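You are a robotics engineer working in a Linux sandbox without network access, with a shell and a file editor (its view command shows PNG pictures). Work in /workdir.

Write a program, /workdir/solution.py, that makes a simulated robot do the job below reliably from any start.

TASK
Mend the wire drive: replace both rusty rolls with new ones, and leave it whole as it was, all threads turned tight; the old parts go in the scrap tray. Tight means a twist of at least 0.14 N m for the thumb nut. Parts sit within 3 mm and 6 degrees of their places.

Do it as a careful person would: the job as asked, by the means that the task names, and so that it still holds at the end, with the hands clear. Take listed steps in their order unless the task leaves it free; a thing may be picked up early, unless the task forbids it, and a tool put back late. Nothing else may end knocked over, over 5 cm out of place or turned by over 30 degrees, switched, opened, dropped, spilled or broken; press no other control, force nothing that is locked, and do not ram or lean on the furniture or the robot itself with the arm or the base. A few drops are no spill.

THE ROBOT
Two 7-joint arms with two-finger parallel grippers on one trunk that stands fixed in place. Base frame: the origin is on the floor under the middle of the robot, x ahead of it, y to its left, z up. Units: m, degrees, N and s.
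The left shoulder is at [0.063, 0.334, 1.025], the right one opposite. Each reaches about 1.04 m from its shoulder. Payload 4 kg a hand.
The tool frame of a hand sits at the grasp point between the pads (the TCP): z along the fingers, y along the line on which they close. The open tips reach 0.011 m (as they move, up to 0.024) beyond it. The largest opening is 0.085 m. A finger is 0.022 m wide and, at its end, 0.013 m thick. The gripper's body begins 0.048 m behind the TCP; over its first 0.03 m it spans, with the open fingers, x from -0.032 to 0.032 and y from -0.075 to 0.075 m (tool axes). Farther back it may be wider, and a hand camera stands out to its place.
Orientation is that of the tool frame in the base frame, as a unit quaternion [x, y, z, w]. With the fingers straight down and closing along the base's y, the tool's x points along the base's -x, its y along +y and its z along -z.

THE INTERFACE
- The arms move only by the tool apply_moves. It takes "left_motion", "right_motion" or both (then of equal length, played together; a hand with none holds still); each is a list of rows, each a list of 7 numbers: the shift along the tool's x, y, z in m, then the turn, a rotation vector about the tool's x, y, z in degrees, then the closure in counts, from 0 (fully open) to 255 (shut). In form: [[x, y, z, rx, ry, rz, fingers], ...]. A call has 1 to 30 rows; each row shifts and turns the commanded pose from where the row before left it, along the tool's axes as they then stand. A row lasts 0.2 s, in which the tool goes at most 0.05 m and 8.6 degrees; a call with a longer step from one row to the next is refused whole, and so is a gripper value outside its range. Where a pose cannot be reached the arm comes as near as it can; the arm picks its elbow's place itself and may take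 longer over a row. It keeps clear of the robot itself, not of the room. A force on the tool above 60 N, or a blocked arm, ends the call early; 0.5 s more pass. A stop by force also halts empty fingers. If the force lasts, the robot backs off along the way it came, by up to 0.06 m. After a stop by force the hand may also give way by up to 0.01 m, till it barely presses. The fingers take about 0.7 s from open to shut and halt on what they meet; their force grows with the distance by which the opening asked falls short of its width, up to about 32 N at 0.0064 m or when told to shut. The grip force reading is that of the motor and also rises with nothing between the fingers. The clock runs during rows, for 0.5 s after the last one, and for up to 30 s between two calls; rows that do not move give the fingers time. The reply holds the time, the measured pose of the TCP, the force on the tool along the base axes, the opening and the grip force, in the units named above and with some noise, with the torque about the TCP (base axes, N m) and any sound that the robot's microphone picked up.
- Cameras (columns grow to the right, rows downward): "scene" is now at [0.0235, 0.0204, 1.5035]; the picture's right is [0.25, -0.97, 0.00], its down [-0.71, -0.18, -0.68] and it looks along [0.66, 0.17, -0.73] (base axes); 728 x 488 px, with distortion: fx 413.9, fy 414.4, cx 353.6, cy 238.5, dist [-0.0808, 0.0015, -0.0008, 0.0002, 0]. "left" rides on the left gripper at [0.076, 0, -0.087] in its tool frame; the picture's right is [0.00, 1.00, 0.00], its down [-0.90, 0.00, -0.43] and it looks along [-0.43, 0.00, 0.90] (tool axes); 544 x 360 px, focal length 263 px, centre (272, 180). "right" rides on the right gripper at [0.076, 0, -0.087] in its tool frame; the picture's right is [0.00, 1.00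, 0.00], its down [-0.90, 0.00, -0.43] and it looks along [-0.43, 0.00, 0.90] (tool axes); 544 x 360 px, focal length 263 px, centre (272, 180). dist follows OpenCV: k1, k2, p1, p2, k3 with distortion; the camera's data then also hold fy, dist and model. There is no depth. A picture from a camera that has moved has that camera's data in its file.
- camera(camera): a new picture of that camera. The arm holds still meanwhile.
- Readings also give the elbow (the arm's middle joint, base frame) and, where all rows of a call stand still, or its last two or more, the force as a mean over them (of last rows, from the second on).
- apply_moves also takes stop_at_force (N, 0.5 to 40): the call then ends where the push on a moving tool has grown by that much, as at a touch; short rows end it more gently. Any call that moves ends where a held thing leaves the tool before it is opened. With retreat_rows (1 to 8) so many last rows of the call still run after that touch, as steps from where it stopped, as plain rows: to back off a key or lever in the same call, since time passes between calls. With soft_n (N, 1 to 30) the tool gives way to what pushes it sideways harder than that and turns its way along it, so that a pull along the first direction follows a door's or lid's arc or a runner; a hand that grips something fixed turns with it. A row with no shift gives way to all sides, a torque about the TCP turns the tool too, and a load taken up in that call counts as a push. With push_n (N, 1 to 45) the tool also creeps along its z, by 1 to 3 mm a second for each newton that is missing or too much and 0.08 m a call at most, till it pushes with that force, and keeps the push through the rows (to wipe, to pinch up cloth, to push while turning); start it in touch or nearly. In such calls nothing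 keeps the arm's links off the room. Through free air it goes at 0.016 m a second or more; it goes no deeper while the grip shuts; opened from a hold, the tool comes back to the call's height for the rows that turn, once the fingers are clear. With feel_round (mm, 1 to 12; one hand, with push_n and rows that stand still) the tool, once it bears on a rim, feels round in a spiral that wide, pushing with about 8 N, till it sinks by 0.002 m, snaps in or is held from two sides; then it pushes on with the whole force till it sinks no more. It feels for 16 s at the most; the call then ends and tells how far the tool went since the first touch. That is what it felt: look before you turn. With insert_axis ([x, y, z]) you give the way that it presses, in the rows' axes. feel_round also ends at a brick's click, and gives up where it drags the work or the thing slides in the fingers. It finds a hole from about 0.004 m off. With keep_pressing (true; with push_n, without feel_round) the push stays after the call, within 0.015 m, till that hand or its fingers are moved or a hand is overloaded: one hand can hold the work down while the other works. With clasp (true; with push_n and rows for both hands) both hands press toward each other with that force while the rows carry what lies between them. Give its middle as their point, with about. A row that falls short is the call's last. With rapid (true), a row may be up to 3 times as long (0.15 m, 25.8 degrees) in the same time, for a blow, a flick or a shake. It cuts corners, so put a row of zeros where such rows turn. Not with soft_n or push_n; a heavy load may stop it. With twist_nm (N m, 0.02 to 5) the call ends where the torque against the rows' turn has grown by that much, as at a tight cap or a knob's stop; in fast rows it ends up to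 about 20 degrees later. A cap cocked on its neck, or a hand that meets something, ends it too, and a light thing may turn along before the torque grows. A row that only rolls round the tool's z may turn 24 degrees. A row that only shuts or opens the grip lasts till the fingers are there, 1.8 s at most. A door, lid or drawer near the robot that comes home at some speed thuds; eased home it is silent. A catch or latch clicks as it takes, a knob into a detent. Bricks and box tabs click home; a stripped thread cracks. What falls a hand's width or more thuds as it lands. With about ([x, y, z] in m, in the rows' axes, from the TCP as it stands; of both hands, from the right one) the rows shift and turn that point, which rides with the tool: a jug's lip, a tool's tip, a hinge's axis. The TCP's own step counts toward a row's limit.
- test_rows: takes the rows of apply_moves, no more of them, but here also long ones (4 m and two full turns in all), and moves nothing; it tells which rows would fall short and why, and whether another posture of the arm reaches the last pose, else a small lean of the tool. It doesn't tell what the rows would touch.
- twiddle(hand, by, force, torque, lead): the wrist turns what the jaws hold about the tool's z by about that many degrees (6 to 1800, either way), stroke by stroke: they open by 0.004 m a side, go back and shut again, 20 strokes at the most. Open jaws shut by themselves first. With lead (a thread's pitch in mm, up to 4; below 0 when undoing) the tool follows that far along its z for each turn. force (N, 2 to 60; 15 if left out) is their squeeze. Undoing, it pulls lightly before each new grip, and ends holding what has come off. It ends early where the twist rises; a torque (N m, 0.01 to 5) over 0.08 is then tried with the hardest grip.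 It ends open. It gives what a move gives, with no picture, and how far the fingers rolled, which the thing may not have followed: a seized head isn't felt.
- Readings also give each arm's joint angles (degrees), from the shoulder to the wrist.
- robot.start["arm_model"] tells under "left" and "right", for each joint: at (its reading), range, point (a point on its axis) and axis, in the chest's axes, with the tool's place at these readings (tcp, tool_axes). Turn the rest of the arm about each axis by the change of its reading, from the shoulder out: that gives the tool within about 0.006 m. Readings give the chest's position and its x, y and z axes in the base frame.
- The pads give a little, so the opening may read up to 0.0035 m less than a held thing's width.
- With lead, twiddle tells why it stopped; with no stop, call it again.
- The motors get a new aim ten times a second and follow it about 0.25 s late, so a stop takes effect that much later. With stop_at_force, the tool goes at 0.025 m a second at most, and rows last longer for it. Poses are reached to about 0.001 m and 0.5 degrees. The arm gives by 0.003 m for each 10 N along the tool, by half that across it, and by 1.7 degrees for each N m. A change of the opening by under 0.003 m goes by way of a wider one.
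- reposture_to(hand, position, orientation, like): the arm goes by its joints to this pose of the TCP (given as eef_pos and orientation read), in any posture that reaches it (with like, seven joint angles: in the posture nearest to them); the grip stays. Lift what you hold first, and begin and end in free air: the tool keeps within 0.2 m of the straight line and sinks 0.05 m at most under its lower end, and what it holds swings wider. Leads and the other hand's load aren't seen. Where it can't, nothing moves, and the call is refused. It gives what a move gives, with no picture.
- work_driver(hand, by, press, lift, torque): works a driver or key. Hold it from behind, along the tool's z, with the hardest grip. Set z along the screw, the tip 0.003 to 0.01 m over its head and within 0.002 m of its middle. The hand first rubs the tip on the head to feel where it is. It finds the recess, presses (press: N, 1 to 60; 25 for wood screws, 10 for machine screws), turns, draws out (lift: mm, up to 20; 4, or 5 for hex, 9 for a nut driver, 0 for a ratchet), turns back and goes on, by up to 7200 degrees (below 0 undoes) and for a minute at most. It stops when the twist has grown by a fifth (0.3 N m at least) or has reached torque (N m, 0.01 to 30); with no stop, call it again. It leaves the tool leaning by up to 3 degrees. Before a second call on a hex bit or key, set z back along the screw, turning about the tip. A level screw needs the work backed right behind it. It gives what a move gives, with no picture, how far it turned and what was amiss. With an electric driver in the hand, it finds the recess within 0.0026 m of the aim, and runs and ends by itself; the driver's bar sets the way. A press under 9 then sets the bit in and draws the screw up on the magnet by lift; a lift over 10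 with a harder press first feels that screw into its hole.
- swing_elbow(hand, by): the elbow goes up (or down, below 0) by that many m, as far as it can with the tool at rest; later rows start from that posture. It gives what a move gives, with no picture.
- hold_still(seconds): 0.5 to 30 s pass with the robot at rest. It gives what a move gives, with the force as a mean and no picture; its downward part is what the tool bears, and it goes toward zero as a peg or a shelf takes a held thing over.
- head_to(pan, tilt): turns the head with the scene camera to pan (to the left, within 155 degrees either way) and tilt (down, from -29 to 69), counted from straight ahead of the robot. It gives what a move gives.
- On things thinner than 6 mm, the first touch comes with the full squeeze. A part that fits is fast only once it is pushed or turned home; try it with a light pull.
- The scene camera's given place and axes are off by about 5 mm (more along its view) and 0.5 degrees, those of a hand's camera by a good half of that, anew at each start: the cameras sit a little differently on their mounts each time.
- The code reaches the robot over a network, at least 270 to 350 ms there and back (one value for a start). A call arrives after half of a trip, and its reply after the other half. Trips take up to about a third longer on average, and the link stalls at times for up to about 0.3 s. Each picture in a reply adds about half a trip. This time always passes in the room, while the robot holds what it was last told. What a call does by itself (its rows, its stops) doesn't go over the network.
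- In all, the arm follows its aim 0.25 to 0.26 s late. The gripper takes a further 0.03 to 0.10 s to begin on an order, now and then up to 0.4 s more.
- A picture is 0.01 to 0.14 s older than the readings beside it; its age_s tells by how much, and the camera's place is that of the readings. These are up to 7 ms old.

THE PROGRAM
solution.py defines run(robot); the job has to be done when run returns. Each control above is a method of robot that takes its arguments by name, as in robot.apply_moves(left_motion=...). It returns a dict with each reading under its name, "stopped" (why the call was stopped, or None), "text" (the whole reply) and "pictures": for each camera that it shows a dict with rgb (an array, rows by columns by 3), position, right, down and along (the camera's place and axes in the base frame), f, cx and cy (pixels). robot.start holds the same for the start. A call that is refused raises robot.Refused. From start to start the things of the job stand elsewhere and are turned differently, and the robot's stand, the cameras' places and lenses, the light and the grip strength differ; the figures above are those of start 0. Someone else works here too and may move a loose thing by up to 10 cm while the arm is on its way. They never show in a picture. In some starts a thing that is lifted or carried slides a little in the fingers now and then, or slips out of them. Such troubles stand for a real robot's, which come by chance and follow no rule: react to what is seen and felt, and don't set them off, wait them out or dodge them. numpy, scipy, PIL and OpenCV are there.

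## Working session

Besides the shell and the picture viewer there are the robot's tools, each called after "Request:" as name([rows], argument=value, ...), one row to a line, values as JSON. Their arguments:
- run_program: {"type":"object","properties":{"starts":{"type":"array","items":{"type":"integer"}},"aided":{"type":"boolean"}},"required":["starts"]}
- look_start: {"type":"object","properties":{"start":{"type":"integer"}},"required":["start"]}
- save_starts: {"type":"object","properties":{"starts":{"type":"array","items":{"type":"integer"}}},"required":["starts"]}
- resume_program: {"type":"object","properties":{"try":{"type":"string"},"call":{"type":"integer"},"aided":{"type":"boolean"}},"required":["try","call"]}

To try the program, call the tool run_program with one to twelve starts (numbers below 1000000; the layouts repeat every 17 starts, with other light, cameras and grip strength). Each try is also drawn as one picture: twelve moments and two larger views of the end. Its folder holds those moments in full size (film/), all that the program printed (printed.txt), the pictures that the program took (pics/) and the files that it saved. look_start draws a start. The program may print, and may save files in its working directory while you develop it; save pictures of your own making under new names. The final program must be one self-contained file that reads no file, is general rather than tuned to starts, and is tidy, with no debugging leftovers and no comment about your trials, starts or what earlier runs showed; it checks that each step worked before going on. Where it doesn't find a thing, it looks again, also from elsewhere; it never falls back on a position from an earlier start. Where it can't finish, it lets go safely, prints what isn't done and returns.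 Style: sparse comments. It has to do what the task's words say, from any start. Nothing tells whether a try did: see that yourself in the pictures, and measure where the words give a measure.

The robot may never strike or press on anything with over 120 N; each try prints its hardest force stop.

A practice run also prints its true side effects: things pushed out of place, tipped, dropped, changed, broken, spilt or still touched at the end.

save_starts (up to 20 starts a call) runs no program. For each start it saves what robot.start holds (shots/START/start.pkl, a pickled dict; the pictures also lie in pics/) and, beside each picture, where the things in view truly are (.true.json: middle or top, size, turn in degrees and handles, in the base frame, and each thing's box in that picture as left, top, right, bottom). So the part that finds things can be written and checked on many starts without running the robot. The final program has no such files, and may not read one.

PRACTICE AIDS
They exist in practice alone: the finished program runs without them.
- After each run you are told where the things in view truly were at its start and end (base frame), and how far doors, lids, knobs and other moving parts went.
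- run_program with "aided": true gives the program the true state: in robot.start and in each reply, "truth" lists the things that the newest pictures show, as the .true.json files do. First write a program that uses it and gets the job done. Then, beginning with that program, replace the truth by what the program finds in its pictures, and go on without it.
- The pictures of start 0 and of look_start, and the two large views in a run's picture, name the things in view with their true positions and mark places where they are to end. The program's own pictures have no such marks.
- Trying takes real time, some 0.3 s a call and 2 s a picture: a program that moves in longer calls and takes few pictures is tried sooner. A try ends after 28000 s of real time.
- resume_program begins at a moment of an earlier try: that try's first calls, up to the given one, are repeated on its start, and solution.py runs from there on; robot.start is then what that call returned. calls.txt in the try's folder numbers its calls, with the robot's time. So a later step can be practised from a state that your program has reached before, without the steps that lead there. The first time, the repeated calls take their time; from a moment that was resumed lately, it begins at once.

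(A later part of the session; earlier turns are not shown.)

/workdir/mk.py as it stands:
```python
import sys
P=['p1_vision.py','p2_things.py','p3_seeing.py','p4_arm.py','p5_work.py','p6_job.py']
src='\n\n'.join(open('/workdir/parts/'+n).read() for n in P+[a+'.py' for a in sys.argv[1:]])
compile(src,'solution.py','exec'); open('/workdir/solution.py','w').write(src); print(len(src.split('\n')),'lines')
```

```bash
cd /workdir && cat parts/p5_work.py
```

```text
class Thing:
    def __init__(self, kind, pose=None, stud=None):
        self.kind, self.pose = kind, pose
        self.stud = stud    # the bench y of its seat while it is mounted
        self.grip = None    # its pose in the tool frame while it is held
        self.width = 0
        self.sure = False   # whether the last picture showed how it is held
        self.failed = []    # tool orientations that did not get hold of it

    def points(self, pose=None):
        solids = [part.points for part in self.kind.shape if not part.face]
        return place(pose or self.pose, lattice((-48, 48, -10, 10, -4, 4), 8) if self.kind is BAR else np.vstack(solids))


def cheapest(options, extra):
    """The option with the least sum of its own cost and extra(option); options are (cost, option)."""
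    best, least = None, 1e4
    for cost, option in sorted(options, key=lambda o: o[0]):
        if cost >= least:
            break
        cost += extra(option, least - cost)
        if cost < least:
            best, least = option, cost
    return best


class Workshop:
    """Looking, carrying, taking and setting down on the bench."""

    def __init__(self, robot):
        self.robot = robot
        self.readings = dict(robot.start)
        self.arms = [Arm(robot, side, self.readings) for side in ('left', 'right')]
        self.main = self.active = self.bench = self.ground = self.tray = None
        self.things = []

    # What stands where

    def left_end(self):
        table = (self.ground == 0).sum(0) > 15
        return max(0.3, self.bench.xy[0, table, 1].max(initial=0))

    def heights(self, ground, without=None):
        bench = self.bench
        grid = np.maximum(ground, bench.drive).astype(np.float32)
        if self.tray:
            grid[bench.footprint(place(self.tray, TRAY[0].points))] = 0.03
            grid[bench.footprint(place(self.tray, box(-59, 59, -49, 49, 0, 0)))] = 0.004
        for thing in self.things:
            if thing.pose and thing is not without and all(thing is not arm.held for arm in self.arms):
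                bench.paint(grid, thing.points(), thing.points()[:, 2].max() - bench.z)
        return grid

    def backdrop(self):
        """Heights that keep the hand off the leaflets behind the drive."""
        return np.clip((self.bench.xy[..., 0] - 0.125) * 2.5, 0, 0.3).astype(np.float32)

    def airspace(self):
        """The height over each cell that is free for travel."""
        known = self.heights(np.clip(np.nan_to_num(self.ground, nan=0.06), 0.02, None))
        return grow(np.maximum(known, self.backdrop()), 11) + 0.012

    def depths(self, grid, points):
        return self.bench.read(grid, points) + self.bench.z - points[:, 2]

    def in_tray(self, point):
        return self.tray is not None and (abs(local(self.tray, point)) < [0.055, 0.045, 0.04]).all()

    # Moving

    def awkwardness(self, arm, pose):
        """What a pose costs the arm: infinite where it is out of reach."""
        if norm(pose.p - 0.31 * pose.R[:, 2] - arm.shoulder) > 0.745:
            return math.inf
        joints, miss = arm.solve(pose)
        if miss > 0.001 or abs(joints[6]) > 155:
            return math.inf
        cost = (joints[6] / 130) ** 4 + abs(joints[6] - arm.wrist) / 400 + max(0, 25 - joints[3]) / 20
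        # Turning the wrist one way swings the elbow out, so that way is spared near the bench's end.
        reach = max(local(self.bench.pose, p)[1] for p in (pose.p, pose.p - 0.31 * pose.R[:, 2])) - self.left_end()
        return cost + np.clip(reach / 0.1 + 2.3, 0, 1) * max(0, joints[6]) / 40 + max(0, reach + 0.06) * 100

    def hand_points(self, arm):
        points = list(gripper_points(arm.width))
        return np.vstack(points + ([arm.held.points(arm.held.grip)] if arm.held else []))

    def travel(self, arm, goal, opening=None):
        """Takes the hand to a pose, low but clear of all that stands on the bench."""
        points, airspace = self.hand_points(arm), self.airspace()
        if opening is not None:
            points = np.vstack([points, *gripper_points(opening)])
        for _ in range(3):
            path = [arm.pose] + arm.path(goal)
            xy = np.array([pose.p[:2] for pose in path])
            needed = np.array([pose.p[2] + self.depths(airspace, place(pose, points)).max() for pose in path])
            apart = np.linalg.norm(xy[:, None] - xy, axis=2)
            lows = (needed - 1.5 * np.maximum(apart - 0.025, 0)).max(1)
            path = [raised(pose, max(0, z - pose.p[2])) for pose, z in zip(path, lows)]
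            if opening is not None and opening > arm.width + 0.003 and path[0].p[2] > arm.pose.p[2] + 0.005:
                arm.move(path.pop(0))
            if opening is not None:
                arm.set_fingers(opening)
            arm.send(arm.steps(path + [goal]))
            if norm(arm.pose.p - goal.p) < 0.006 and norm(rotvec(arm.pose.R.T @ goal.R)) < 0.05:
                return
        raise Again('the hand did not get where it should')

    def use(self, arm):
        """Makes room for an arm by drawing the other one back."""
        if arm is self.active:
            return arm
        other = self.arms[1 - self.arms.index(arm)]
        side = -1 if arm.side == 'right' else 1
        corners = [(x, y) for x in (-0.18, 0.05) for y in ((-0.33, 0.28) if arm is self.main else (0, 0.33 * side))]
        busy = np.vstack([np.linspace(arm.shoulder, self.bench.point(*c), 20) for c in corners])[:, :2]
        room = lambda p: min(0.3, np.linalg.norm(busy - p[:2], axis=1).min())
        now = other.pose
        if room(now.p) < 0.3 or now.p[2] < self.bench.z + 0.2:
            spots = [other.shoulder * [1, 1, 0] + turn(EZ, a) @ EX * r + EZ * (self.bench.z + 0.33)
                     for a in range(-70, 71, 10) for r in (0.33, 0.4, 0.47)]
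            spots = [p for p in spots if (local(self.bench.pose, p)[:2] < [-0.12, 0.25]).all()]
            options = [(-40 * room(p) + 6 * norm(p - now.p), Pose(p, downward(yaw))) for p in spots for yaw in range(0, 360, 45)]
            goal = cheapest(options, lambda pose, _: self.awkwardness(other, pose))
            if goal:
                self.travel(other, goal)
        self.active = arm
        return arm

    def arm_for(self, point):
        nearer = min(self.arms, key=lambda arm: arm.distance(point) + 0.05 * (arm is not self.main))
        arm = self.use(self.main if self.main.distance(point) < 0.8 else nearer)
        if not arm.calibrated:
            views = [self.look(arm, self.bench.point(0.02, 0, 0.06), 0.3)]
            views.append(self.look(arm, self.bench.point(0.02, 0, 0.06), 0.26, unlike=views))
            fit(HOUSING, self.bench.pose, views, [2e-4] * 6, (8, 6, 4, 2, 2), calibrate=True)
            arm.calibrated = True
        return arm

    # Looking

    def snap(self, arm):
        """A picture by the hand's camera; it also updates the map, and the pose of what the hand holds."""
        reply = arm.call('camera', camera=arm.side)
        view = View(reply['pictures'][arm.side], arm.camera, arm.pose, arm.width)
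        if arm.held:
            self.regard(arm.held, view)
            view.cover(view.hidden, arm.held.points(compose(view.tool, arm.held.grip)), 4)
        if self.main.calibrated:
            self.note_ground(view)
        return view

    def note_ground(self, view):
        ground = self.bench.ground([view])
        self.ground = np.where(np.isnan(ground), self.ground, ground)

    def regard(self, thing, view):
        tool, grip = view.tool, thing.grip
        spread = [0.004, 0.001, 0.004, 0.01, 0.02 if thing.kind is NUT else 0.15, 0.01]
        attempt = lambda dx, dz, lean: fit(thing.kind.shape, compose(tool, Pose(grip.p + [dx, 0, dz], turn(EY, lean) @ grip.R)),
                                           [view], spread, (7, 5, 3, 2, 2), axes=tool.R)
        best = attempt(0, 0, 0)
        if best.score < 0.6:
            slid = [attempt(dx, dz, lean) for dx in (-0.005, 0, 0.005) for dz in (0, 0.005) for lean in (-18, 0, 18)]
            best = max([best._replace(score=best.score + 0.05)] + slid, key=lambda f: f.score)
        thing.sure = best.score > 0.5
        if thing.sure:
            grip = relative(tool, best.pose)
            thing.grip = Pose(grip.p * [1, 0, 1], grip.R)

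    def look(self, arm, point, distance=0.2, unlike=(), yaw=None):
        """A picture of a point from a handy direction, and another one than that of the views in unlike."""
        points, airspace = self.hand_points(arm), self.airspace()
        heights = self.heights(np.zeros_like(self.bench.drive))
        outward = np.cross(unit((point - arm.shoulder) * [1, 1, 0]), EZ)
        options = []
        for a in range(0, 360, 20):
            for lean in (0, -14):
                for out in (0, 12, 24, 36):
                    R = turn(outward, out) @ downward(a, lean)
                    sight = R @ LINE_OF_SIGHT
                    pose = Pose(point - sight * distance - R @ HAND_CAMERA, R)
                    cost = (angle(sight, -EZ) / 30) ** 2 + (angle(R[:, 2], -EZ) / 35) ** 2
                    cost += sum(3 * max(0, 1 - angle(sight, point - v.pose().p) / 30) for v in unlike)
                    if yaw is not None:
                        cost += angle(R[:, 0], downward(yaw)[:, 0]) / 10
                    options.append((cost, pose))

        def extra(pose, budget):
            ray = np.linspace(point, place(pose, HAND_CAMERA), 30)[4:]
            cost = 200 * max(0, self.depths(airspace, place(pose, points)).max()) + 100 * max(0, self.depths(heights, ray).max() + 0.01)
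            return cost if cost > budget else cost + self.awkwardness(arm, pose)

        goal = cheapest(options, extra)
        if goal is None:
            raise Again('no way to look there')
        self.travel(arm, goal, None if arm.held else 0.085)
        return self.snap(arm)

    def sweep(self):
        """Points from which the whole work place is seen."""
        return [self.bench.point(x, y) for x, y in ((-0.06, 0.17), (-0.1, -0.03), (-0.07, -0.22), (0.07, -0.2), (0.07, 0.17), (0.03, 0))]

    def taken(self, thing, point):
        """Whether what shows at this point is something else than the thing looked for."""
        x, y, z = local(self.bench.pose, point)
        if thing.kind is RUSTY and self.in_tray(point) or not (-0.24 < x < 0.2 and -0.005 < z < 0.125):
            return True
        return any(other is not thing and other.kind is thing.kind and other.pose
                   and norm(other.pose.p - point) < (0.03 if other.stud is not None else 0.015) for other in self.things)

    def guesses(self, thing, view):
        poses = self.bench.candidates(thing.kind, view) + ([thing.pose] if thing.pose else [])
        if thing.kind is not NUT:
            poses += [compose(self.bench.pose, seat(thing.kind, y)) for y in ([0] if thing.kind is BAR else STUDS)]
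        fits = [examine(thing.kind, pose, [view]) for pose in poses]
        fits = [f for f in fits if f.score > 0.3 and not self.taken(thing, f.pose.p)]
        near = lambda f: norm(f.pose.p - thing.pose.p) if thing.pose else 0
        return [f.pose for f in sorted(fits, key=lambda f: min(near(f), 0.2) - f.score)]

    def settled(self, thing, pose, views):
        """A fitted pose made exact where the thing lies flat, on the table or in its seat."""
        kind = thing.kind
        up = EZ if pose.R[2, 2] > 0 else -EZ
        if angle(pose.R[:, 2], up) > (8 if kind is NUT else 4):
            return pose
        pose, spread = Pose(pose.p, swing(pose.R[:, 2], up) @ pose.R), [0.003, 0.003, 0.003, 1e-4, 1e-4, 0.05]
        for y in [0] if kind is BAR else STUDS:
            mounted = compose(self.bench.pose, seat(kind, y))
            if norm((mounted.p - pose.p)[:2]) < 0.003 and abs(mounted.p[2] - pose.p[2]) < 0.002:
                return mounted
        if abs(pose.p[2] - kind.half - self.bench.z) < 0.0025:
            pose, spread[2] = raised(pose, self.bench.z + kind.half - pose.p[2]), 1e-4
        return fit(kind.shape, pose, views, spread, (3, 2, 2)).pose

    def confirm(self, thing, guess, view):
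        """Takes a close look at a guess. Where it is the thing, notes its pose and returns the arm and the views."""
        kind, arm = thing.kind, self.arm_for(guess.p)
        if view.camera is not arm.camera or norm(view.pose().p - guess.p) > 0.24:
            view = self.look(arm, guess.p)
            guess = next((g for g in self.guesses(thing, view) if norm(g.p - guess.p) < 0.04), guess)
        views = [view]
        found = examine(kind, guess, views)
        if found.score < 0.68 or tilt_of(found.pose) > (7 if kind is NUT else 3):
            views.append(self.look(arm, guess.p, unlike=views))
            found = max((examine(kind, g, views, thorough=True) for g in (guess, found.pose)), key=lambda f: f.score)
        if found.score < 0.5 or self.taken(thing, found.pose.p):
            return None
        thing.pose = self.settled(thing, found.pose, views)
        return arm, views

    def locate(self, thing):
        """Finds a thing: first where it was last known, then all over the work place, from several sides."""
        looks = [(point, 0.33) for point in self.sweep()] * 2
        if thing.pose:
            below = thing.pose.p.copy()
            below[2] = min(below[2], self.bench.z + self.bench.read(self.bench.drive, below) + 0.01)
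            looks = [(below, 0.2), (below, 0.32)] + looks
        wrong, seen = [], []
        for point, distance in looks:
            arm = self.arm_for(point) if distance < 0.3 else self.use(self.main)
            try:
                view = self.look(arm, point, distance, [v for p, v in seen if p is point])
                seen.append((point, view))
                for guess in self.guesses(thing, view)[:3]:
                    if sum(norm(guess.p - p) < 0.02 for p in wrong) < (1 if len(seen) < 8 else 2):
                        wrong.append(guess.p)
                        found = self.confirm(thing, guess, view)
                        if found:
                            return found
            except Again:
                continue
        raise Failure(f'a {thing.kind.name} is nowhere to be seen')

    # Taking and setting down

    def clash(self, arm, heights, pads, body):
        """A cost function for tool poses: how far the pads and the rest of the hand come into things, or near them."""
        tight, wide, far = grow(heights, 3), grow(heights, 7), grow(heights, 13)
        backdrop, solid = self.backdrop(), grow(self.bench.drive, 3)

        def cost(pose, budget):
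            near, rest = place(pose, pads), place(pose, body)
            if max(self.depths(solid, near).max(), self.depths(solid, rest).max()) > 0:
                return math.inf
            total = 0
            for grid, points, margin, weight in ((tight, near, 0, 12), (wide, near, 0, 1.5), (far, near, 0, 0.5),
                                                 (wide, rest, 0.003, 12), (far, rest, 0.003, 1), (backdrop, rest, 0, 8)):
                depth = np.clip(self.depths(grid, points) + margin, 0, 0.004) / 0.004
                total += weight * math.sqrt(depth.sum() / 20)
            return total if total > budget else total + self.awkwardness(arm, pose)

        return cost

    def plan_grasp(self, arm, thing, views):
        kind, axis = thing.kind, thing.pose.R[:, 2]
        width = 2 * kind.radius
        middle = thing.pose.p + axis * (0.003 if kind is NUT else 0)
        deepest = 0.008 if kind is NUT or tilt_of(thing.pose) > 10 else kind.half - 0.0007
        lines = [unit(np.cross(EZ, thing.pose.R[:, 0] if kind is BAR else axis)) * s for s in (1, -1)]
        if kind is not BAR:
            compass = [self.bench.pose.R @ turn(EZ, a) @ EX for a in range(0, 360, 15)]
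            lines = [unit(d - axis * (axis @ d)) for d in compass if abs(axis @ d) < 0.18] + [d for d in lines if norm(d) > 0.5]
        options = []
        for y in lines:
            plumb = unit(y * y[2] - EZ)
            square = math.degrees(math.atan2(np.cross(plumb, -axis) @ y, plumb @ -axis))
            for lean in {0, 10, 20, 30, 45, -10, -20, -30, -45, round(float(np.clip(square, -45, 45)))}:
                z = turn(y, lean) @ plumb
                R = np.c_[np.cross(y, z), y, z]
                askew = angle(z, -axis)
                cost = 0.0015 * lean ** 2 + 20 * abs(y[2]) + sum(4 * (norm(rotvec(R.T @ old)) < 0.4) for old in thing.failed)
                if kind is not RUSTY:
                    cost += 3 * (askew > 3) + 0.2 * max(0, askew - 25)
                aside = -np.sign(R[2, 0]) * min(0.006, abs(lean) / 6000)
                for depth in np.arange(deepest, 0, -0.001):
                    options.append((cost + 500 * (deepest - depth), Pose(middle - R @ [aside, 0, finger_tip(width) - depth], R)))
        ground = np.nan_to_num(self.bench.ground(views, [thing.points()]))
        return cheapest(options, self.clash(arm, self.heights(ground, thing), *gripper_points(width + 0.011, width)))

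    def hold(self, arm, thing):
        """Notes that the shut fingers hold the thing."""
        if not -0.005 < arm.width - 2 * thing.kind.radius < 0.003:
            raise Again(f'the fingers did not close on the {thing.kind.name}')
        grip = relative(arm.pose, thing.pose)
        axis = unit(grip.R[:, 2] * [1, 0, 1])
        thing.grip, thing.width = Pose(grip.p * [1, 0, 1], swing(grip.R[:, 2], axis) @ grip.R), arm.width
        arm.held = thing

    def grab(self, thing, found=None):
        """Takes a thing up from wherever it lies; returns the arm that holds it."""
        arm, views = found or self.locate(thing)
        kind = thing.kind
        grasp = self.plan_grasp(arm, thing, views)
        if grasp is None:
            raise Again(f'no room to take the {kind.name}')
        self.travel(arm, raised(grasp, 0.05), 2 * kind.radius + 0.011)
        view = self.snap(arm)
        found = examine(kind, thing.pose, [view])
        if found.score < 0.4 or norm(np.cross(found.pose.p - thing.pose.p, unit(thing.pose.p - view.pose().p))) > 0.004:
            raise Again(f'the {kind.name} is no longer where it was')
        before = thing.pose
        thing.pose = self.settled(thing, examine(kind, before, views + [view]).pose, views + [view])
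        spin = swing(before.R[:, 0] * [1, 1, 0], thing.pose.R[:, 0] * [1, 1, 0]) if kind is BAR else np.eye(3)
        grasp = Pose(grasp.p + thing.pose.p - before.p, (spin if np.trace(spin) > 2.9 else np.eye(3)) @ grasp.R)
        thing.failed.append(grasp.R)
        arm.move(raised(grasp, 0.022), stop_at_force=5)
        arm.settle(raised(grasp, 0.022), 0.0006)
        arm.shift(EZ * (grasp.p[2] - arm.pose.p[2]), stop_at_force=4)
        if arm.pose.p[2] - grasp.p[2] > 0.004:
            raise Again(f'the fingers met something beside the {kind.name}')
        arm.fingers(0)
        self.hold(arm, thing)
        self.lift(arm, thing)
        thing.failed.clear()
        return arm

    def lift(self, arm, thing):
        x, y, z = local(self.bench.pose, thing.pose.p)
        beside = np.array([x, y]) - np.clip([x, y], [-0.04, -0.095], [0.084, 0.095])
        reach = 0.05 if thing.kind is BAR else thing.kind.radius
        if z < PLATE - 0.01 and norm(beside) < reach + 0.016:
            way = [EZ * 0.008, self.bench.pose.R[:, :2] @ unit(beside) * 0.018, EZ * 0.025]
        else:
            way = [EZ * (max(0.008, STUD_TIP + 0.006 + thing.kind.half - z) if z > PLATE else 0.03)]
        for by in way:
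            if arm.shift(by, stop_at_force=7):
                arm.send([STILL])
                arm.shift(EZ * -0.05, stop_at_force=3)
                arm.fingers(2 * thing.kind.radius + 0.008)
                raise Again(f'the {thing.kind.name} is caught on something')
        thing.stud = None
        self.snap(arm)

    def plan_release(self, arm, spots, heights):
        """The tool pose that sets the held thing down on one of the spots; spots are (cost, point)."""
        thing = arm.held
        pads, body = gripper_points(thing.width + 0.009, thing.width)
        pads = np.vstack([pads, thing.points(thing.grip)])
        axis = thing.grip.R[:, 2]
        level = round(float(np.clip(math.degrees(math.atan2(axis[0], -axis[2])), -45, 45)))
        yaw = math.degrees(rotvec(self.bench.pose.R)[2])
        options = []
        for lean in {0, 10, 20, 30, 40, -10, -20, -30, -40, level}:
            for a in range(0, 360, 15):
                R = downward(yaw + a, lean)
                tilt = angle(R @ axis, EZ)
                cost = 0.001 * lean ** 2 + (0.25 * tilt if thing.kind is NUT else 0.1 * min(tilt, 180 - tilt))
                offset = R @ thing.grip.p * [1, 1, 0] + EZ * ((pads @ R[2]).min() - 0.0005)
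                options += [(cost + extra, Pose(point - offset, R)) for extra, point in spots]
        clash = self.clash(arm, heights, pads, body)
        roomy = grow(heights, 25)

        def extra(pose, budget):
            crowded = 0 if thing.kind is RUSTY else 4 * np.mean(self.depths(roomy, thing.points(compose(pose, thing.grip))) > 0)
            return crowded + clash(pose, budget - crowded)

        goal = cheapest(options, extra)
        if goal is None:
            raise Failure(f'no place to set the {thing.kind.name} down')
        return goal

    def release(self, arm, goal):
        """Lowers the held thing till it touches, lets go and draws back; returns a view of it."""
        thing = arm.held
        arm.move(raised(goal, 0.012), stop_at_force=4)
        arm.shift(EZ * (goal.p[2] - 0.006 - arm.pose.p[2]), stop_at_force=3)
        thing.pose = compose(arm.pose, thing.grip)
        arm.fingers(thing.width + 0.009)
        arm.shift(EZ * 0.05)
        return self.snap(arm)

    def room(self):
        """For each cell, how far the bare table goes on around it."""
        free = self.heights(np.nan_to_num(self.ground, nan=1)) == 0
        return cv2.distanceTransform(free.astype(np.uint8), cv2.DIST_L2, 5) * Bench.CELL

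    def free_spots(self, arm):
        bench = self.bench
        cost = 150 * np.maximum(0, (0.06 if arm.held.kind is BAR else 0.05) - self.room())
        cost += 25 * abs(bench.xy[..., 0] + 0.11) + 6 * abs(bench.xy[..., 1] - local(bench.pose, arm.pose.p)[1])
        for user in {arm, self.main}:
            cost += 60 * np.maximum(0, np.linalg.norm((bench.points(0) - user.shoulder)[..., :2], axis=2) - 0.68)
        spots = []
        for _ in range(6):
            at = np.unravel_index(cost.argmin(), cost.shape)
            spots.append((cost[at], bench.point(*bench.xy[at])))
            cost[np.linalg.norm(bench.xy - bench.xy[at], axis=2) < 0.02] = math.inf
        return spots

    def set_aside(self, arm):
        """Sets the held thing down on a free patch of the table."""
        thing = arm.held
        for _ in range(3):
            goal = self.plan_release(arm, self.free_spots(arm), self.heights(np.nan_to_num(self.ground, nan=0.05)))
            spot, before = place(goal, thing.grip.p), self.room()
            self.travel(arm, raised(goal, 0.05))
            self.snap(arm)
            if self.bench.read(self.room(), spot) > min(0.035, self.bench.read(before, spot) - 0.008):
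                break
        view = self.release(arm, goal)
        found = examine(thing.kind, thing.pose, [view])
        if found.score > 0.45:
            thing.pose = self.settled(thing, found.pose, [view])
        else:
            self.locate(thing)
```

```bash
cd /workdir && cat parts/p6_job.py
```

```text
PITCH = 0.001
STROKE = 300
TIGHT = 0.19


class Job(Workshop):
    def __init__(self, robot):
        super().__init__(robot)
        self.nuts = [Thing(NUT, stud=y) for y in STUDS]
        self.bar = Thing(BAR, stud=0)
        self.rusty = [Thing(RUSTY, stud=y) for y in STUDS]
        self.new = [Thing(NEW) for _ in STUDS]
        self.things = [*self.nuts, self.bar, *self.rusty, *self.new]
        self.scrapped = []

    def steps(self):
        sides = list(zip(('left', 'right'), STUDS, self.nuts, self.rusty, self.new))
        return ([('find the drive', self.find_bench), ('measure the drive', self.measure), ('look over the bench', self.survey)]
                + [(f'take the {side} thumb nut off', self.take_off_nut, nut, y) for side, y, nut, _, _ in sides]
                + [('take the keeper bar off', self.take_off_bar)]
                + [(f'put the {side} rusty roll in the scrap tray', self.scrap, roll) for side, _, _, roll, _ in sides]
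                + [(f'fit the {side} new roll', self.mount, roll, y) for side, y, _, _, roll in sides]
                + [('put the keeper bar back', self.mount, self.bar, 0)]
                + [(f'screw the {side} thumb nut on tight', self.screw_on, nut, y) for side, y, nut, _, _ in sides]
                + [('check the work', self.inspect)])

    def attempt(self, step, *arguments):
        for _ in range(8):
            try:
                return step(*arguments)
            except Again as trouble:
                print(f'Trying again: {trouble}.')
                reason = trouble
                self.free_hands()
        raise Failure(reason)

    def free_hands(self):
        for arm in self.arms:
            try:
                if arm.held:
                    self.set_aside(arm)
            except Again as trouble:
                print(f'While setting it down, {trouble}.')
            if arm.held:
                arm.shift(EZ * -0.2, stop_at_force=3)
                arm.held.pose = compose(arm.pose, arm.held.grip)
            if arm.closure == 255:
                arm.fingers(arm.width + 0.009)
            if self.bench and arm.pose.p[2] < self.bench.z + 0.13:
                arm.shift(EZ * min(0.05, self.bench.z + 0.135 - arm.pose.p[2]), stop_at_force=8)

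    # Getting to know the place

    def find_bench(self):
        cameras = {arm.side: arm for arm in self.arms}
        pan, tilt = self.readings['head pan, tilt']
        for by in (None, 0, -30, 30, -60, 60):
            pictures = self.robot.start['pictures']
            if by is not None:
                self.arms[0].call('head_to', pan=float(np.clip(pan + by, -150, 150)), tilt=tilt)
                pictures = self.arms[0].call('camera', camera='scene')['pictures']
            for name, picture in sorted(pictures.items(), reverse=True):
                arm = cameras.get(name)
                pose = find_drive(View(picture, arm.camera, arm.pose, arm.width) if arm else View(picture, Camera(name)))
                if pose:
                    return self.adopt(pose)
            if by == 0:
                for arm, side in zip(self.arms, (1, -1)):
                    arm.shift(unit((arm.shoulder - arm.pose.p) * [1, 1, 0]) * max(0, arm.distance(arm.pose.p) - 0.36), stop_at_force=10)
        raise Failure('the wire drive is nowhere to be seen')

    def adopt(self, pose):
        self.bench = Bench(pose)
        self.ground = np.full(self.bench.drive.shape, np.nan, np.float32)
        self.main = self.main or min(self.arms, key=lambda arm: max(arm.distance(self.bench.point(0, y)) for y in STUDS))
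        for thing in self.things:
            if thing.stud is not None:
                thing.pose = compose(pose, seat(thing.kind, thing.stud))

    def measure(self):
        """Views from all round give both the drive's exact place and the camera's on the hand."""
        arm = self.use(self.main)
        views = [self.look(arm, self.bench.point(-0.01, 0, 0.06), 0.3)]
        pose = find_drive(views[0])
        if pose is None or norm(pose.p - self.bench.pose.p) > 0.06:
            self.find_bench()
            raise Again('the drive is not where it seemed to be')
        self.adopt(pose)
        yaw = math.degrees(rotvec(pose.R)[2])
        for a in (270, 225, 135, 90):
            views.append(self.look(arm, self.bench.point(0.012, 0, 0.07), 0.2, views[-1:], yaw + a))
        found = fit(WORN_DRIVE, pose, views, [0.01, 0.01, 0.01, 1e-4, 1e-4, 0.05], (10, 8, 6, 4, 3, 2, 2), calibrate=True)
        if found.score < 0.45:
            arm.camera.mount[:] = 0
            raise Again('the views of the drive do not agree')
        arm.calibrated = True
        self.adopt(found.pose)
        for view in views[::-1]:
            self.note_ground(view)

    def survey(self):
        points = self.sweep()
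        for point in points[2::-1] + points[3:]:
            view = self.look(self.main, point, 0.33)
            self.tray = self.bench.find_tray([view]) or self.tray
            for roll in self.new:
                if roll.pose is None:
                    roll.pose = next((g for g in self.guesses(roll, view) if examine(NEW, g, [view]).score > 0.55), None)
            if point is points[0] and self.tray and all(roll.pose for roll in self.new):
                break
        for roll in self.new:
            if roll.pose is None:
                self.locate(roll)

    # Taking apart

    def over_stud(self, y, height, wrist):
        """The upright tool pose on a stud's axis with the wrist at this angle."""
        pose = Pose(self.bench.point(0, y, height), downward(180))
        for _ in range(2):
            pose = Pose(pose.p, pose.R @ turn(EZ, wrist - self.main.solve(pose)[0][6]))
        return pose

    def regrip(self, arm, pose, back):
        """Lets go of the nut, rolls the hand back to a pose and takes hold again."""
        arm.held = None
        arm.set_fingers(0.037)
        if back:
            arm.send([STILL] + arm.roll(back))
        arm.send(arm.nudge(pose, 0.8))
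        arm.fingers(0)
        if abs(arm.width - 0.025) > 0.004:
            raise Again('the fingers did not close on the thumb nut')

    def holds_on(self, arm):
        """Whether the nut in the fingers resists a light pull."""
        arm.send([[0, 0, -0.003, 0, 0, 0], STILL])
        return arm.load()[0] > 2.5

    def unscrew(self, nut, y):
        arm = self.use(self.main)
        height = nut.pose.p[2] - self.bench.z
        grasp = self.over_stud(y, height + finger_tip(0.025) - 0.005, STROKE / 2)
        self.travel(arm, raised(grasp, 0.025), 0.037)
        arm.settle(raised(grasp, 0.022), 0.0006)
        arm.shift(EZ * (grasp.p[2] - arm.pose.p[2]), stop_at_force=5)
        lead = PITCH * STROKE / 360
        for stroke in range(14):
            rise = min(stroke * lead, NUT.seat + 0.006 - height)
            self.regrip(arm, raised(grasp, rise), STROKE if stroke else 0)
            below = arm.pose.p[2] - self.bench.z - height - rise
            arm.send(arm.roll(-STROKE, -lead))
            if not self.holds_on(arm) and not arm.shift(EZ * 0.004, stop_at_force=5):
                nut.pose, nut.stud = Pose(arm.pose.p - EZ * below, np.eye(3)), None
                self.hold(arm, nut)
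                return self.lift(arm, nut)
        raise Again('the thumb nut does not come off')

    def on_stud(self, nut):
        """The y of the stud on which a nut stands, if any."""
        x, y, z = local(self.bench.pose, nut.pose.p)
        return next((s for s in STUDS if math.hypot(x, y - s) < 0.003 and z > NUT.seat - 0.003 and tilt_of(nut.pose) < 8), None)

    def grab(self, thing, found=None):
        if thing.kind is NUT:
            found = self.locate(thing)
            if self.on_stud(thing) is not None:
                self.unscrew(thing, self.on_stud(thing))
                return self.main
        return super().grab(thing, found)

    def take_off_nut(self, nut, y):
        if nut.stud is None:
            self.grab(nut)
        else:
            nut.stud = None
            self.unscrew(nut, y)
        self.set_aside(self.active)

    def take_off_bar(self):
        self.set_aside(self.grab(self.bar))

    def check_tray(self, arm):
        """Finds the tray anew; returns the poses of the rusty rolls in it."""
        looks = [(point, 0.33) for point in self.sweep()]
        if self.tray:
            looks = [(self.tray.p, 0.23), (self.tray.p, 0.33)] + looks
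        for point, distance in looks:
            view = self.look(arm, point, distance)
            tray = self.bench.find_tray([view])
            if tray and (distance > 0.3 or norm(tray.p - point) > 0.04):
                view = self.look(arm, tray.p, 0.23)
                tray = self.bench.find_tray([view])
            if tray:
                self.tray = tray
                return self.rolls_in_tray(view)
        raise Failure('the scrap tray is nowhere to be seen')

    def rolls_in_tray(self, view):
        guesses = self.bench.candidates(RUSTY, view) + [roll.pose for roll in self.rusty]
        poses = []
        for found in sorted((examine(RUSTY, g, [view]) for g in guesses if self.in_tray(g.p)), key=lambda f: -f.score):
            if found.score > 0.35 and self.in_tray(found.pose.p) and all(norm(found.pose.p - p.p) > 0.012 for p in poses):
                poses.append(found.pose)
        for roll, pose in zip(self.scrapped, poses):
            roll.pose = pose
        return poses

    def scrap(self, roll):
        if roll.stud is None and len(self.check_tray(self.use(self.main))) > len(self.scrapped):
            return self.scrapped.append(roll)
        arm = self.grab(roll)
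        if arm is not self.main:
            self.set_aside(arm)
            arm = self.grab(roll)
        for _ in range(4):
            spots = [(abs(y) * 50, place(self.tray, [x, y, 0.004])) for x in (-0.025, 0.025) for y in (0, -0.016, 0.016)]
            goal = self.plan_release(arm, spots, self.heights(np.zeros_like(self.ground)))
            self.travel(arm, raised(goal, 0.05))
            found = fit(TRAY, self.tray, [self.snap(arm)], [0.01, 0.01, 1e-4, 1e-4, 1e-4, 0.1])
            if found.score > 0.4 and norm(found.pose.p - self.tray.p) < 0.003:
                break
            self.check_tray(arm)
        else:
            raise Again('the scrap tray is not where it was')
        view = self.release(arm, goal)
        if len(self.rolls_in_tray(view)) <= len(self.scrapped) and len(self.check_tray(arm)) <= len(self.scrapped):
            raise Again('the rusty roll is not in the tray')
        self.scrapped.append(roll)

    # Putting together

    def well_held(self, thing):
        (x, _, z), askew = thing.grip.p, angle(thing.grip.R[:, 2], -EZ)
        overlap = finger_tip(thing.width) - z + thing.kind.half
        return thing.sure and askew < 4 and abs(x) < 0.006 and 0.004 < overlap < 2 * thing.kind.half + 0.002

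    def fetch(self, thing):
        """Gets a thing square into the main hand, if need be by setting it down and taking it anew."""
        for _ in range(6):
            arm = self.grab(thing)
            if arm is self.main and self.well_held(thing):
                return arm
            self.set_aside(arm)
        raise Failure(f'the {thing.kind.name} cannot be taken squarely')

    def present(self, arm, y, R):
        """Holds the thing level just over the studs; returns the tool's height with the thing in its seat."""
        thing = arm.held

        def seated():
            axis = R @ thing.grip.R[:, 2]
            level = swing(axis, EZ) @ R if angle(axis, EZ) > 1.5 else R
            return Pose(self.bench.point(0, y, thing.kind.seat) - level @ thing.grip.p, level)

        clear = STUD_TIP + thing.kind.half - thing.kind.seat
        self.travel(arm, raised(seated(), clear + 0.016))
        grip = thing.grip
        self.snap(arm)
        if not thing.sure or norm(thing.grip.p - grip.p) < 0.002:
            thing.grip, thing.sure = grip, True
        if not self.well_held(thing):
            raise Again(f'the {thing.kind.name} has slid in the fingers')
        arm.move(raised(seated(), clear + 0.004), stop_at_force=4)
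        arm.settle(raised(seated(), clear + 0.004))
        return seated().p[2]

    def mount(self, thing, y):
        """Slides a roll or the bar down the studs."""
        arm, kind = self.fetch(thing), thing.kind
        yaw = math.degrees(rotvec(self.bench.pose.R)[2])
        options = [(0, Pose(self.bench.point(0, y, 0.13), downward(yaw + a))) for a in (90, -90)]
        R = cheapest(options, lambda pose, _: self.awkwardness(arm, pose)).R
        for _ in range(3):
            home = self.present(arm, y, R)
            arm.shift(EZ * (home - 0.005 - arm.pose.p[2]), stop_at_force=5)
            if arm.pose.p[2] > home + 0.002:
                arm.send([STILL] * 3, push_n=8, feel_round=2.5)
            if arm.pose.p[2] < home + 0.002:
                break
            arm.shift(EZ * 0.025, stop_at_force=7)
        else:
            raise Again(f'the {kind.name} does not go on')
        arm.fingers(thing.width + 0.009)
        thing.pose = compose(self.bench.pose, seat(kind, y))
        arm.shift(EZ * 0.05, stop_at_force=7)
        if not self.is_seated(thing, y, [self.snap(arm)]):
            raise Again(f'the {kind.name} does not sit in its place')
        thing.stud = y

    def is_seated(self, thing, y, views):
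        home = compose(self.bench.pose, seat(thing.kind, y))
        for _ in range(3):
            found = fit(thing.kind.shape, home, views, [0.001, 0.001, 0.004, 0.1, 0.1, 0.05])
            if found.score > 0.4 and norm(found.pose.p - home.p) < 0.0024 and tilt_of(found.pose) < 5:
                return True
            views = views + [self.look(self.main, home.p, 0.18, views)]
        return False

    def screw_on(self, nut, y):
        arm = self.fetch(nut)
        R = self.over_stud(y, 0.12, -STROKE / 2).R
        for tries in range(4):
            home = self.present(arm, y, R)
            arm.shift(EZ * (home - arm.pose.p[2]), stop_at_force=4)
            if tries:
                arm.send([STILL] * 3, push_n=6, feel_round=2)
            arm.send(arm.roll(STROKE), push_n=5, twist_nm=0.12)
            arm.shift(EZ * 0.002)
            if self.holds_on(arm):
                break
            arm.shift(EZ * 0.015, stop_at_force=7)
        else:
            raise Again('the thumb nut does not take the thread')
        lead, height = PITCH * STROKE / 360, NUT.seat + finger_tip(0.025) - 0.005
        nut.pose = compose(self.bench.pose, raised(seat(NUT, y), 0.005))
        start = self.over_stud(y, height, -STROKE / 2)
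        for stroke in range(14):
            turned = (math.degrees(rotvec(start.R.T @ arm.pose.R)[2]) + 20) % 360 - 20
            self.regrip(arm, raised(start, max(0, 0.0055 - stroke * lead)), -turned or -1)
            if arm.send(arm.roll(STROKE, lead, 22.5 if stroke < 5 else 10), twist_nm=0.1) and self.tighten(arm):
                break
        else:
            raise Again('the thumb nut does not get tight')
        arm.fingers(0.037)
        arm.shift(EZ * 0.035, stop_at_force=7)
        if not self.is_seated(nut, y, [self.snap(arm)]):
            raise Again('the thumb nut is not all the way down')
        nut.pose, nut.stud = compose(self.bench.pose, seat(NUT, y)), y

    def tighten(self, arm):
        """Turns on in small steps till the twist says tight; False where the nut runs free or the wrist at its end."""
        for step in range(15):
            twist = -arm.load(2)[1]
            if twist > TIGHT and -arm.load(3)[1] > TIGHT - 0.01:
                return True
            if arm.wrist > 168 or step > 2 and twist < 0.05:
                break
            arm.send(arm.roll(3))
        return False

    def inspect(self):
        arm = self.use(self.main)
        count = len(self.check_tray(arm))
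        if count < 2:
            count = max(count, len(self.rolls_in_tray(self.look(arm, self.tray.p, 0.2, [self.snap(arm)]))))
        self.scrapped = self.scrapped[:count]
        for roll in self.rusty:
            if roll not in self.scrapped:
                self.scrap(roll)
        views = [self.look(arm, self.bench.point(0, 0, 0.08), 0.22)]
        for nut in self.nuts:
            if not self.is_seated(nut, nut.stud, views):
                raise Failure('a thumb nut is not in its place')

    def withdraw(self):
        self.free_hands()
        if self.active:
            self.look(self.active, self.bench.point(-0.12, 0), 0.36)


def run(robot):
    job = Job(robot)
    steps = job.steps()
    try:
        while steps:
            job.attempt(*steps[0][1:])
            print(f'Done: {steps.pop(0)[0]}.')
    except (Failure, robot.Refused) as trouble:
        print(f'Stopped: {trouble}. Not done: {"; ".join(step[0] for step in steps)}.')
    try:
        job.withdraw()
    except (Again, Failure, robot.Refused) as trouble:
        print(f'The hand could not be drawn back: {trouble}.')
```

```bash
cd /workdir && python3 mk.py dbg
```

```text
1584 lines
```

Request:
run_program(starts=[0,4,11,13,16,3], aided=true)

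```text
start 0: the program ran to its end; ended at 36 s after 25 calls; force stops 0; side effects: none; picture: runs/010_start0/film.png
truly, at the start (base frame, m): new roll middle [0.636, 0.033, 0.746], turned -52.0 degrees; new roll middle [0.619, 0.189, 0.746], turned -20.0 degrees; keeper bar middle [0.704, 0.17, 0.819], turned -90.0 degrees; thumb nut middle [0.704, 0.206, 0.833], turned -90.0 degrees; thumb nut middle [0.704, 0.134, 0.833], turned -90.0 degrees; rusty roll middle [0.704, 0.206, 0.809], turned -90.0 degrees; rusty roll middle [0.704, 0.134, 0.809], turned -90.0 degrees; scrap top [0.622, 0.343, 0.744], turned -66.0 degrees; scrap tray middle [0.622, 0.343, 0.755], turned -66.0 degrees
truly, at the end (base frame, m): new roll middle [0.636, 0.033, 0.746], turned -52.0 degrees; new roll middle [0.619, 0.189, 0.746], turned -20.0 degrees; keeper bar middle [0.704, 0.17, 0.819], turned -90.0 degrees; thumb nut middle [0.704, 0.206, 0.833], turned -90.0 degrees; thumb nut middle [0.704, 0.134, 0.833], turned -90.0 degrees; rusty roll middle [0.704, 0.206, 0.809], turned -90.0 degrees; rusty roll middle [0.704, 0.134, 0.809], turned -90.0 degrees; scrap top [0.622, 0.343, 0.744], turned -66.0 degrees; scrap tray middle [0.622, 0.343, 0.755], turned -66.0 degrees
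8 Trying again: the hand did not get where it should.
12 Trying again: the hand did not get where it should.
16 Trying again: the hand did not get where it should.
20 Trying again: the hand did not get where it should.
24 Trying again: the hand did not get where it should.
28 Trying again: the hand did not get where it should.
32 Trying again: the hand did not get where it should.
36 Trying again: the hand did not get where it should.
36 Stopped: the hand did not get where it should. Not done: measure the drive; look over the bench; take the left thumb nut off; take the right thumb nut off; take the keeper bar off; put the left rusty roll in the scrap tray; put the right rusty roll in the scrap tray; fit the left new roll; fit the right new roll; put the keeper bar back; screw the left thumb nut on tight; screw the right thumb nut on tight; check the work.
end 36 s

start 4: the program ran to its end; ended at 33 s after 24 calls; force stops 0; side effects: none; picture: runs/010_start4/film.png
truly, at the start (base frame, m): new roll middle [0.76, -0.201, 0.746], turned 166.0 degrees; new roll middle [0.562, -0.149, 0.746], turned 30.0 degrees; keeper bar middle [0.704, 0.12, 0.819], turned -90.0 degrees; thumb nut middle [0.704, 0.156, 0.833], turned -90.0 degrees; thumb nut middle [0.704, 0.084, 0.833], turned -90.0 degrees; rusty roll middle [0.704, 0.156, 0.809], turned -90.0 degrees; rusty roll middle [0.704, 0.084, 0.809], turned -90.0 degrees; scrap top [0.693, 0.338, 0.744], turned -85.0 degrees; roll board middle [0.701, -0.095, 0.75], turned -90.0 degrees
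truly, at the end (base frame, m): new roll middle [0.76, -0.201, 0.746], turned 166.0 degrees; new roll middle [0.562, -0.149, 0.746], turned 30.0 degrees; keeper bar middle [0.704, 0.12, 0.819], turned -90.0 degrees; thumb nut middle [0.704, 0.156, 0.833], turned -90.0 degrees; thumb nut middle [0.704, 0.084, 0.833], turned -90.0 degrees; rusty roll middle [0.704, 0.156, 0.809], turned -90.0 degrees; rusty roll middle [0.704, 0.084, 0.809], turned -90.0 degrees; scrap top [0.693, 0.338, 0.744], turned -85.0 degrees
6 Trying again: the hand did not get where it should.
10 Trying again: the hand did not get where it should.
14 Trying again: the hand did not get where it should.
18 Trying again: the hand did not get where it should.
21 Trying again: the hand did not get where it should.
25 Trying again: the hand did not get where it should.
29 Trying again: the hand did not get where it should.
33 Trying again: the hand did not get where it should.
33 Stopped: the hand did not get where it should. Not done: measure the drive; look over the bench; take the left thumb nut off; take the right thumb nut off; take the keeper bar off; put the left rusty roll in the scrap tray; put the right rusty roll in the scrap tray; fit the left new roll; fit the right new roll; put the keeper bar back; screw the left thumb nut on tight; screw the right thumb nut on tight; check the work.
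end 33 s

start 11: the program ran to its end; ended at 35 s after 24 calls; force stops 0; side effects: none; picture: runs/010_start11/film.png
truly, at the start (base frame, m): new roll middle [0.642, 0.029, 0.746], turned 147.0 degrees; new roll middle [0.632, -0.056, 0.746], turned 158.0 degrees; keeper bar middle [0.704, 0.07, 0.819], turned -90.0 degrees; thumb nut middle [0.704, 0.106, 0.833], turned -90.0 degrees; thumb nut middle [0.704, 0.034, 0.833], turned -90.0 degrees; rusty roll middle [0.704, 0.106, 0.809], turned -90.0 degrees; rusty roll middle [0.704, 0.034, 0.809], turned -90.0 degrees; scrap top [0.733, 0.303, 0.744], turned -89.0 degrees
truly, at the end (base frame, m): new roll middle [0.642, 0.029, 0.746], turned 147.0 degrees; new roll middle [0.632, -0.056, 0.746], turned 158.0 degrees; keeper bar middle [0.704, 0.07, 0.819], turned -90.0 degrees; thumb nut middle [0.704, 0.106, 0.833], turned -90.0 degrees; thumb nut middle [0.704, 0.034, 0.833], turned -90.0 degrees; rusty roll middle [0.704, 0.106, 0.809], turned -90.0 degrees; rusty roll middle [0.704, 0.034, 0.809], turned -90.0 degrees; scrap top [0.733, 0.303, 0.744], turned -89.0 degrees
6 Trying again: the hand did not get where it should.
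11 Trying again: the hand did not get where it should.
15 Trying again: the hand did not get where it should.
19 Trying again: the hand did not get where it should.
23 Trying again: the hand did not get where it should.
27 Trying again: the hand did not get where it should.
31 Trying again: the hand did not get where it should.
35 Trying again: the hand did not get where it should.
35 Stopped: the hand did not get where it should. Not done: measure the drive; look over the bench; take the left thumb nut off; take the right thumb nut off; take the keeper bar off; put the left rusty roll in the scrap tray; put the right rusty roll in the scrap tray; fit the left new roll; fit the right new roll; put the keeper bar back; screw the left thumb nut on tight; screw the right thumb nut on tight; check the work.
end 35 s

start 13: the program ran to its end; ended at 44 s after 28 calls; force stops 0; side effects: none; picture: runs/010_start13/film.png
truly, at the start (base frame, m): new roll middle [0.405, -0.401, 0.746], turned 23.0 degrees; new roll middle [0.391, -0.671, 0.756], turned 16.0 degrees; keeper bar middle [0.512, -0.483, 0.819], turned -135.0 degrees; thumb nut middle [0.538, -0.458, 0.833], turned -135.0 degrees; thumb nut middle [0.487, -0.509, 0.833], turned -135.0 degrees; rusty roll middle [0.538, -0.458, 0.809], turned -135.0 degrees; rusty roll middle [0.487, -0.509, 0.809], turned -135.0 degrees; scrap top [0.591, -0.263, 0.744], turned -137.0 degrees; roll board middle [0.387, -0.618, 0.75], turned -128.0 degrees; scrap tray middle [0.591, -0.263, 0.755], turned -137.0 degrees
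truly, at the end (base frame, m): new roll middle [0.405, -0.401, 0.746], turned 23.0 degrees; new roll middle [0.391, -0.671, 0.756], turned 16.0 degrees; keeper bar middle [0.512, -0.483, 0.819], turned -135.0 degrees; thumb nut middle [0.538, -0.458, 0.833], turned -135.0 degrees; thumb nut middle [0.487, -0.509, 0.833], turned -135.0 degrees; rusty roll middle [0.538, -0.458, 0.809], turned -135.0 degrees; rusty roll middle [0.487, -0.509, 0.809], turned -135.0 degrees; scrap top [0.591, -0.263, 0.744], turned -137.0 degrees; roll board middle [0.387, -0.618, 0.75], turned -128.0 degrees; scrap tray middle [0.591, -0.263, 0.755], turned -137.0 degrees
12 Trying again: the hand did not get where it should.
16 Trying again: the hand did not get where it should.
20 Trying again: the hand did not get where it should.
24 Trying again: the hand did not get where it should.
28 Trying again: the hand did not get where it should.
32 Trying again: the hand did not get where it should.
36 Trying again: the hand did not get where it should.
40 Trying again: the hand did not get where it should.
40 Stopped: the hand did not get where it should. Not done: measure the drive; look over the bench; take the left thumb nut off; take the right thumb nut off; take the keeper bar off; put the left rusty roll in the scrap tray; put the right rusty roll in the scrap tray; fit the left new roll; fit the right new roll; put the keeper bar back; screw the left thumb nut on tight; screw the right thumb nut on tight; check the work.
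44 The hand could not be drawn back: the hand did not get where it should.
end 44 s

start 16: the program ran to its end; ended at 43 s after 28 calls; force stops 0; side effects: none; picture: runs/010_start16/film.png
truly, at the start (base frame, m): new roll middle [0.744, -0.267, 0.75], turned -39.0 degrees; new roll middle [0.567, -0.498, 0.758], turned -57.0 degrees; keeper bar middle [0.653, -0.342, 0.819], turned -135.0 degrees; thumb nut middle [0.679, -0.317, 0.833], turned -135.0 degrees; thumb nut middle [0.628, -0.368, 0.833], turned -135.0 degrees; rusty roll middle [0.679, -0.317, 0.809], turned -135.0 degrees; rusty roll middle [0.628, -0.368, 0.809], turned -135.0 degrees; scrap top [0.779, -0.123, 0.744], turned -165.0 degrees; roll board middle [0.51, -0.455, 0.75], turned -149.0 degrees
truly, at the end (base frame, m): new roll middle [0.744, -0.267, 0.75], turned -39.0 degrees; new roll middle [0.567, -0.498, 0.758], turned -57.0 degrees; keeper bar middle [0.653, -0.342, 0.819], turned -135.0 degrees; thumb nut middle [0.679, -0.317, 0.833], turned -135.0 degrees; thumb nut middle [0.628, -0.368, 0.833], turned -135.0 degrees; rusty roll middle [0.679, -0.317, 0.809], turned -135.0 degrees; rusty roll middle [0.628, -0.368, 0.809], turned -135.0 degrees; scrap top [0.779, -0.123, 0.744], turned -165.0 degrees; roll board middle [0.51, -0.455, 0.75], turned -149.0 degrees
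11 Trying again: the hand did not get where it should.
15 Trying again: the hand did not get where it should.
19 Trying again: the hand did not get where it should.
23 Trying again: the hand did not get where it should.
27 Trying again: the hand did not get where it should.
31 Trying again: the hand did not get where it should.
35 Trying again: the hand did not get where it should.
39 Trying again: the hand did not get where it should.
39 Stopped: the hand did not get where it should. Not done: measure the drive; look over the bench; take the left thumb nut off; take the right thumb nut off; take the keeper bar off; put the left rusty roll in the scrap tray; put the right rusty roll in the scrap tray; fit the left new roll; fit the right new roll; put the keeper bar back; screw the left thumb nut on tight; screw the right thumb nut on tight; check the work.
43 The hand could not be drawn back: the hand did not get where it should.
end 43 s

start 3: the program ran to its end; ended at 35 s after 25 calls; force stops 0; side effects: none; picture: runs/010_start3/film.png
truly, at the start (base frame, m): new roll middle [0.689, -0.046, 0.758], turned -39.0 degrees; new roll middle [0.634, 0.194, 0.746], turned -13.0 degrees; keeper bar middle [0.704, 0.17, 0.819], turned -90.0 degrees; thumb nut middle [0.704, 0.206, 0.833], turned -90.0 degrees; thumb nut middle [0.704, 0.134, 0.833], turned -90.0 degrees; rusty roll middle [0.704, 0.206, 0.809], turned -90.0 degrees; rusty roll middle [0.704, 0.134, 0.809], turned -90.0 degrees; scrap top [0.714, 0.432, 0.744], turned -52.0 degrees; scrap tray middle [0.714, 0.432, 0.755], turned -52.0 degrees
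truly, at the end (base frame, m): new roll middle [0.689, -0.046, 0.758], turned -39.0 degrees; new roll middle [0.634, 0.194, 0.746], turned -13.0 degrees; keeper bar middle [0.704, 0.17, 0.819], turned -90.0 degrees; thumb nut middle [0.704, 0.206, 0.833], turned -90.0 degrees; thumb nut middle [0.704, 0.134, 0.833], turned -90.0 degrees; rusty roll middle [0.704, 0.206, 0.809], turned -90.0 degrees; rusty roll middle [0.704, 0.134, 0.809], turned -90.0 degrees; scrap top [0.714, 0.432, 0.744], turned -52.0 degrees; scrap tray middle [0.714, 0.432, 0.755], turned -52.0 degrees
8 Trying again: the hand did not get where it should.
12 Trying again: the hand did not get where it should.
16 Trying again: the hand did not get where it should.
20 Trying again: the hand did not get where it should.
23 Trying again: the hand did not get where it should.
27 Trying again: the hand did not get where it should.
31 Trying again: the hand did not get where it should.
35 Trying again: the hand did not get where it should.
35 Stopped: the hand did not get where it should. Not done: measure the drive; look over the bench; take the left thumb nut off; take the right thumb nut off; take the keeper bar off; put the left rusty roll in the scrap tray; put the right rusty roll in the scrap tray; fit the left new roll; fit the right new roll; put the keeper bar back; screw the left thumb nut on tight; screw the right thumb nut on tight; check the work.
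end 35 s
```

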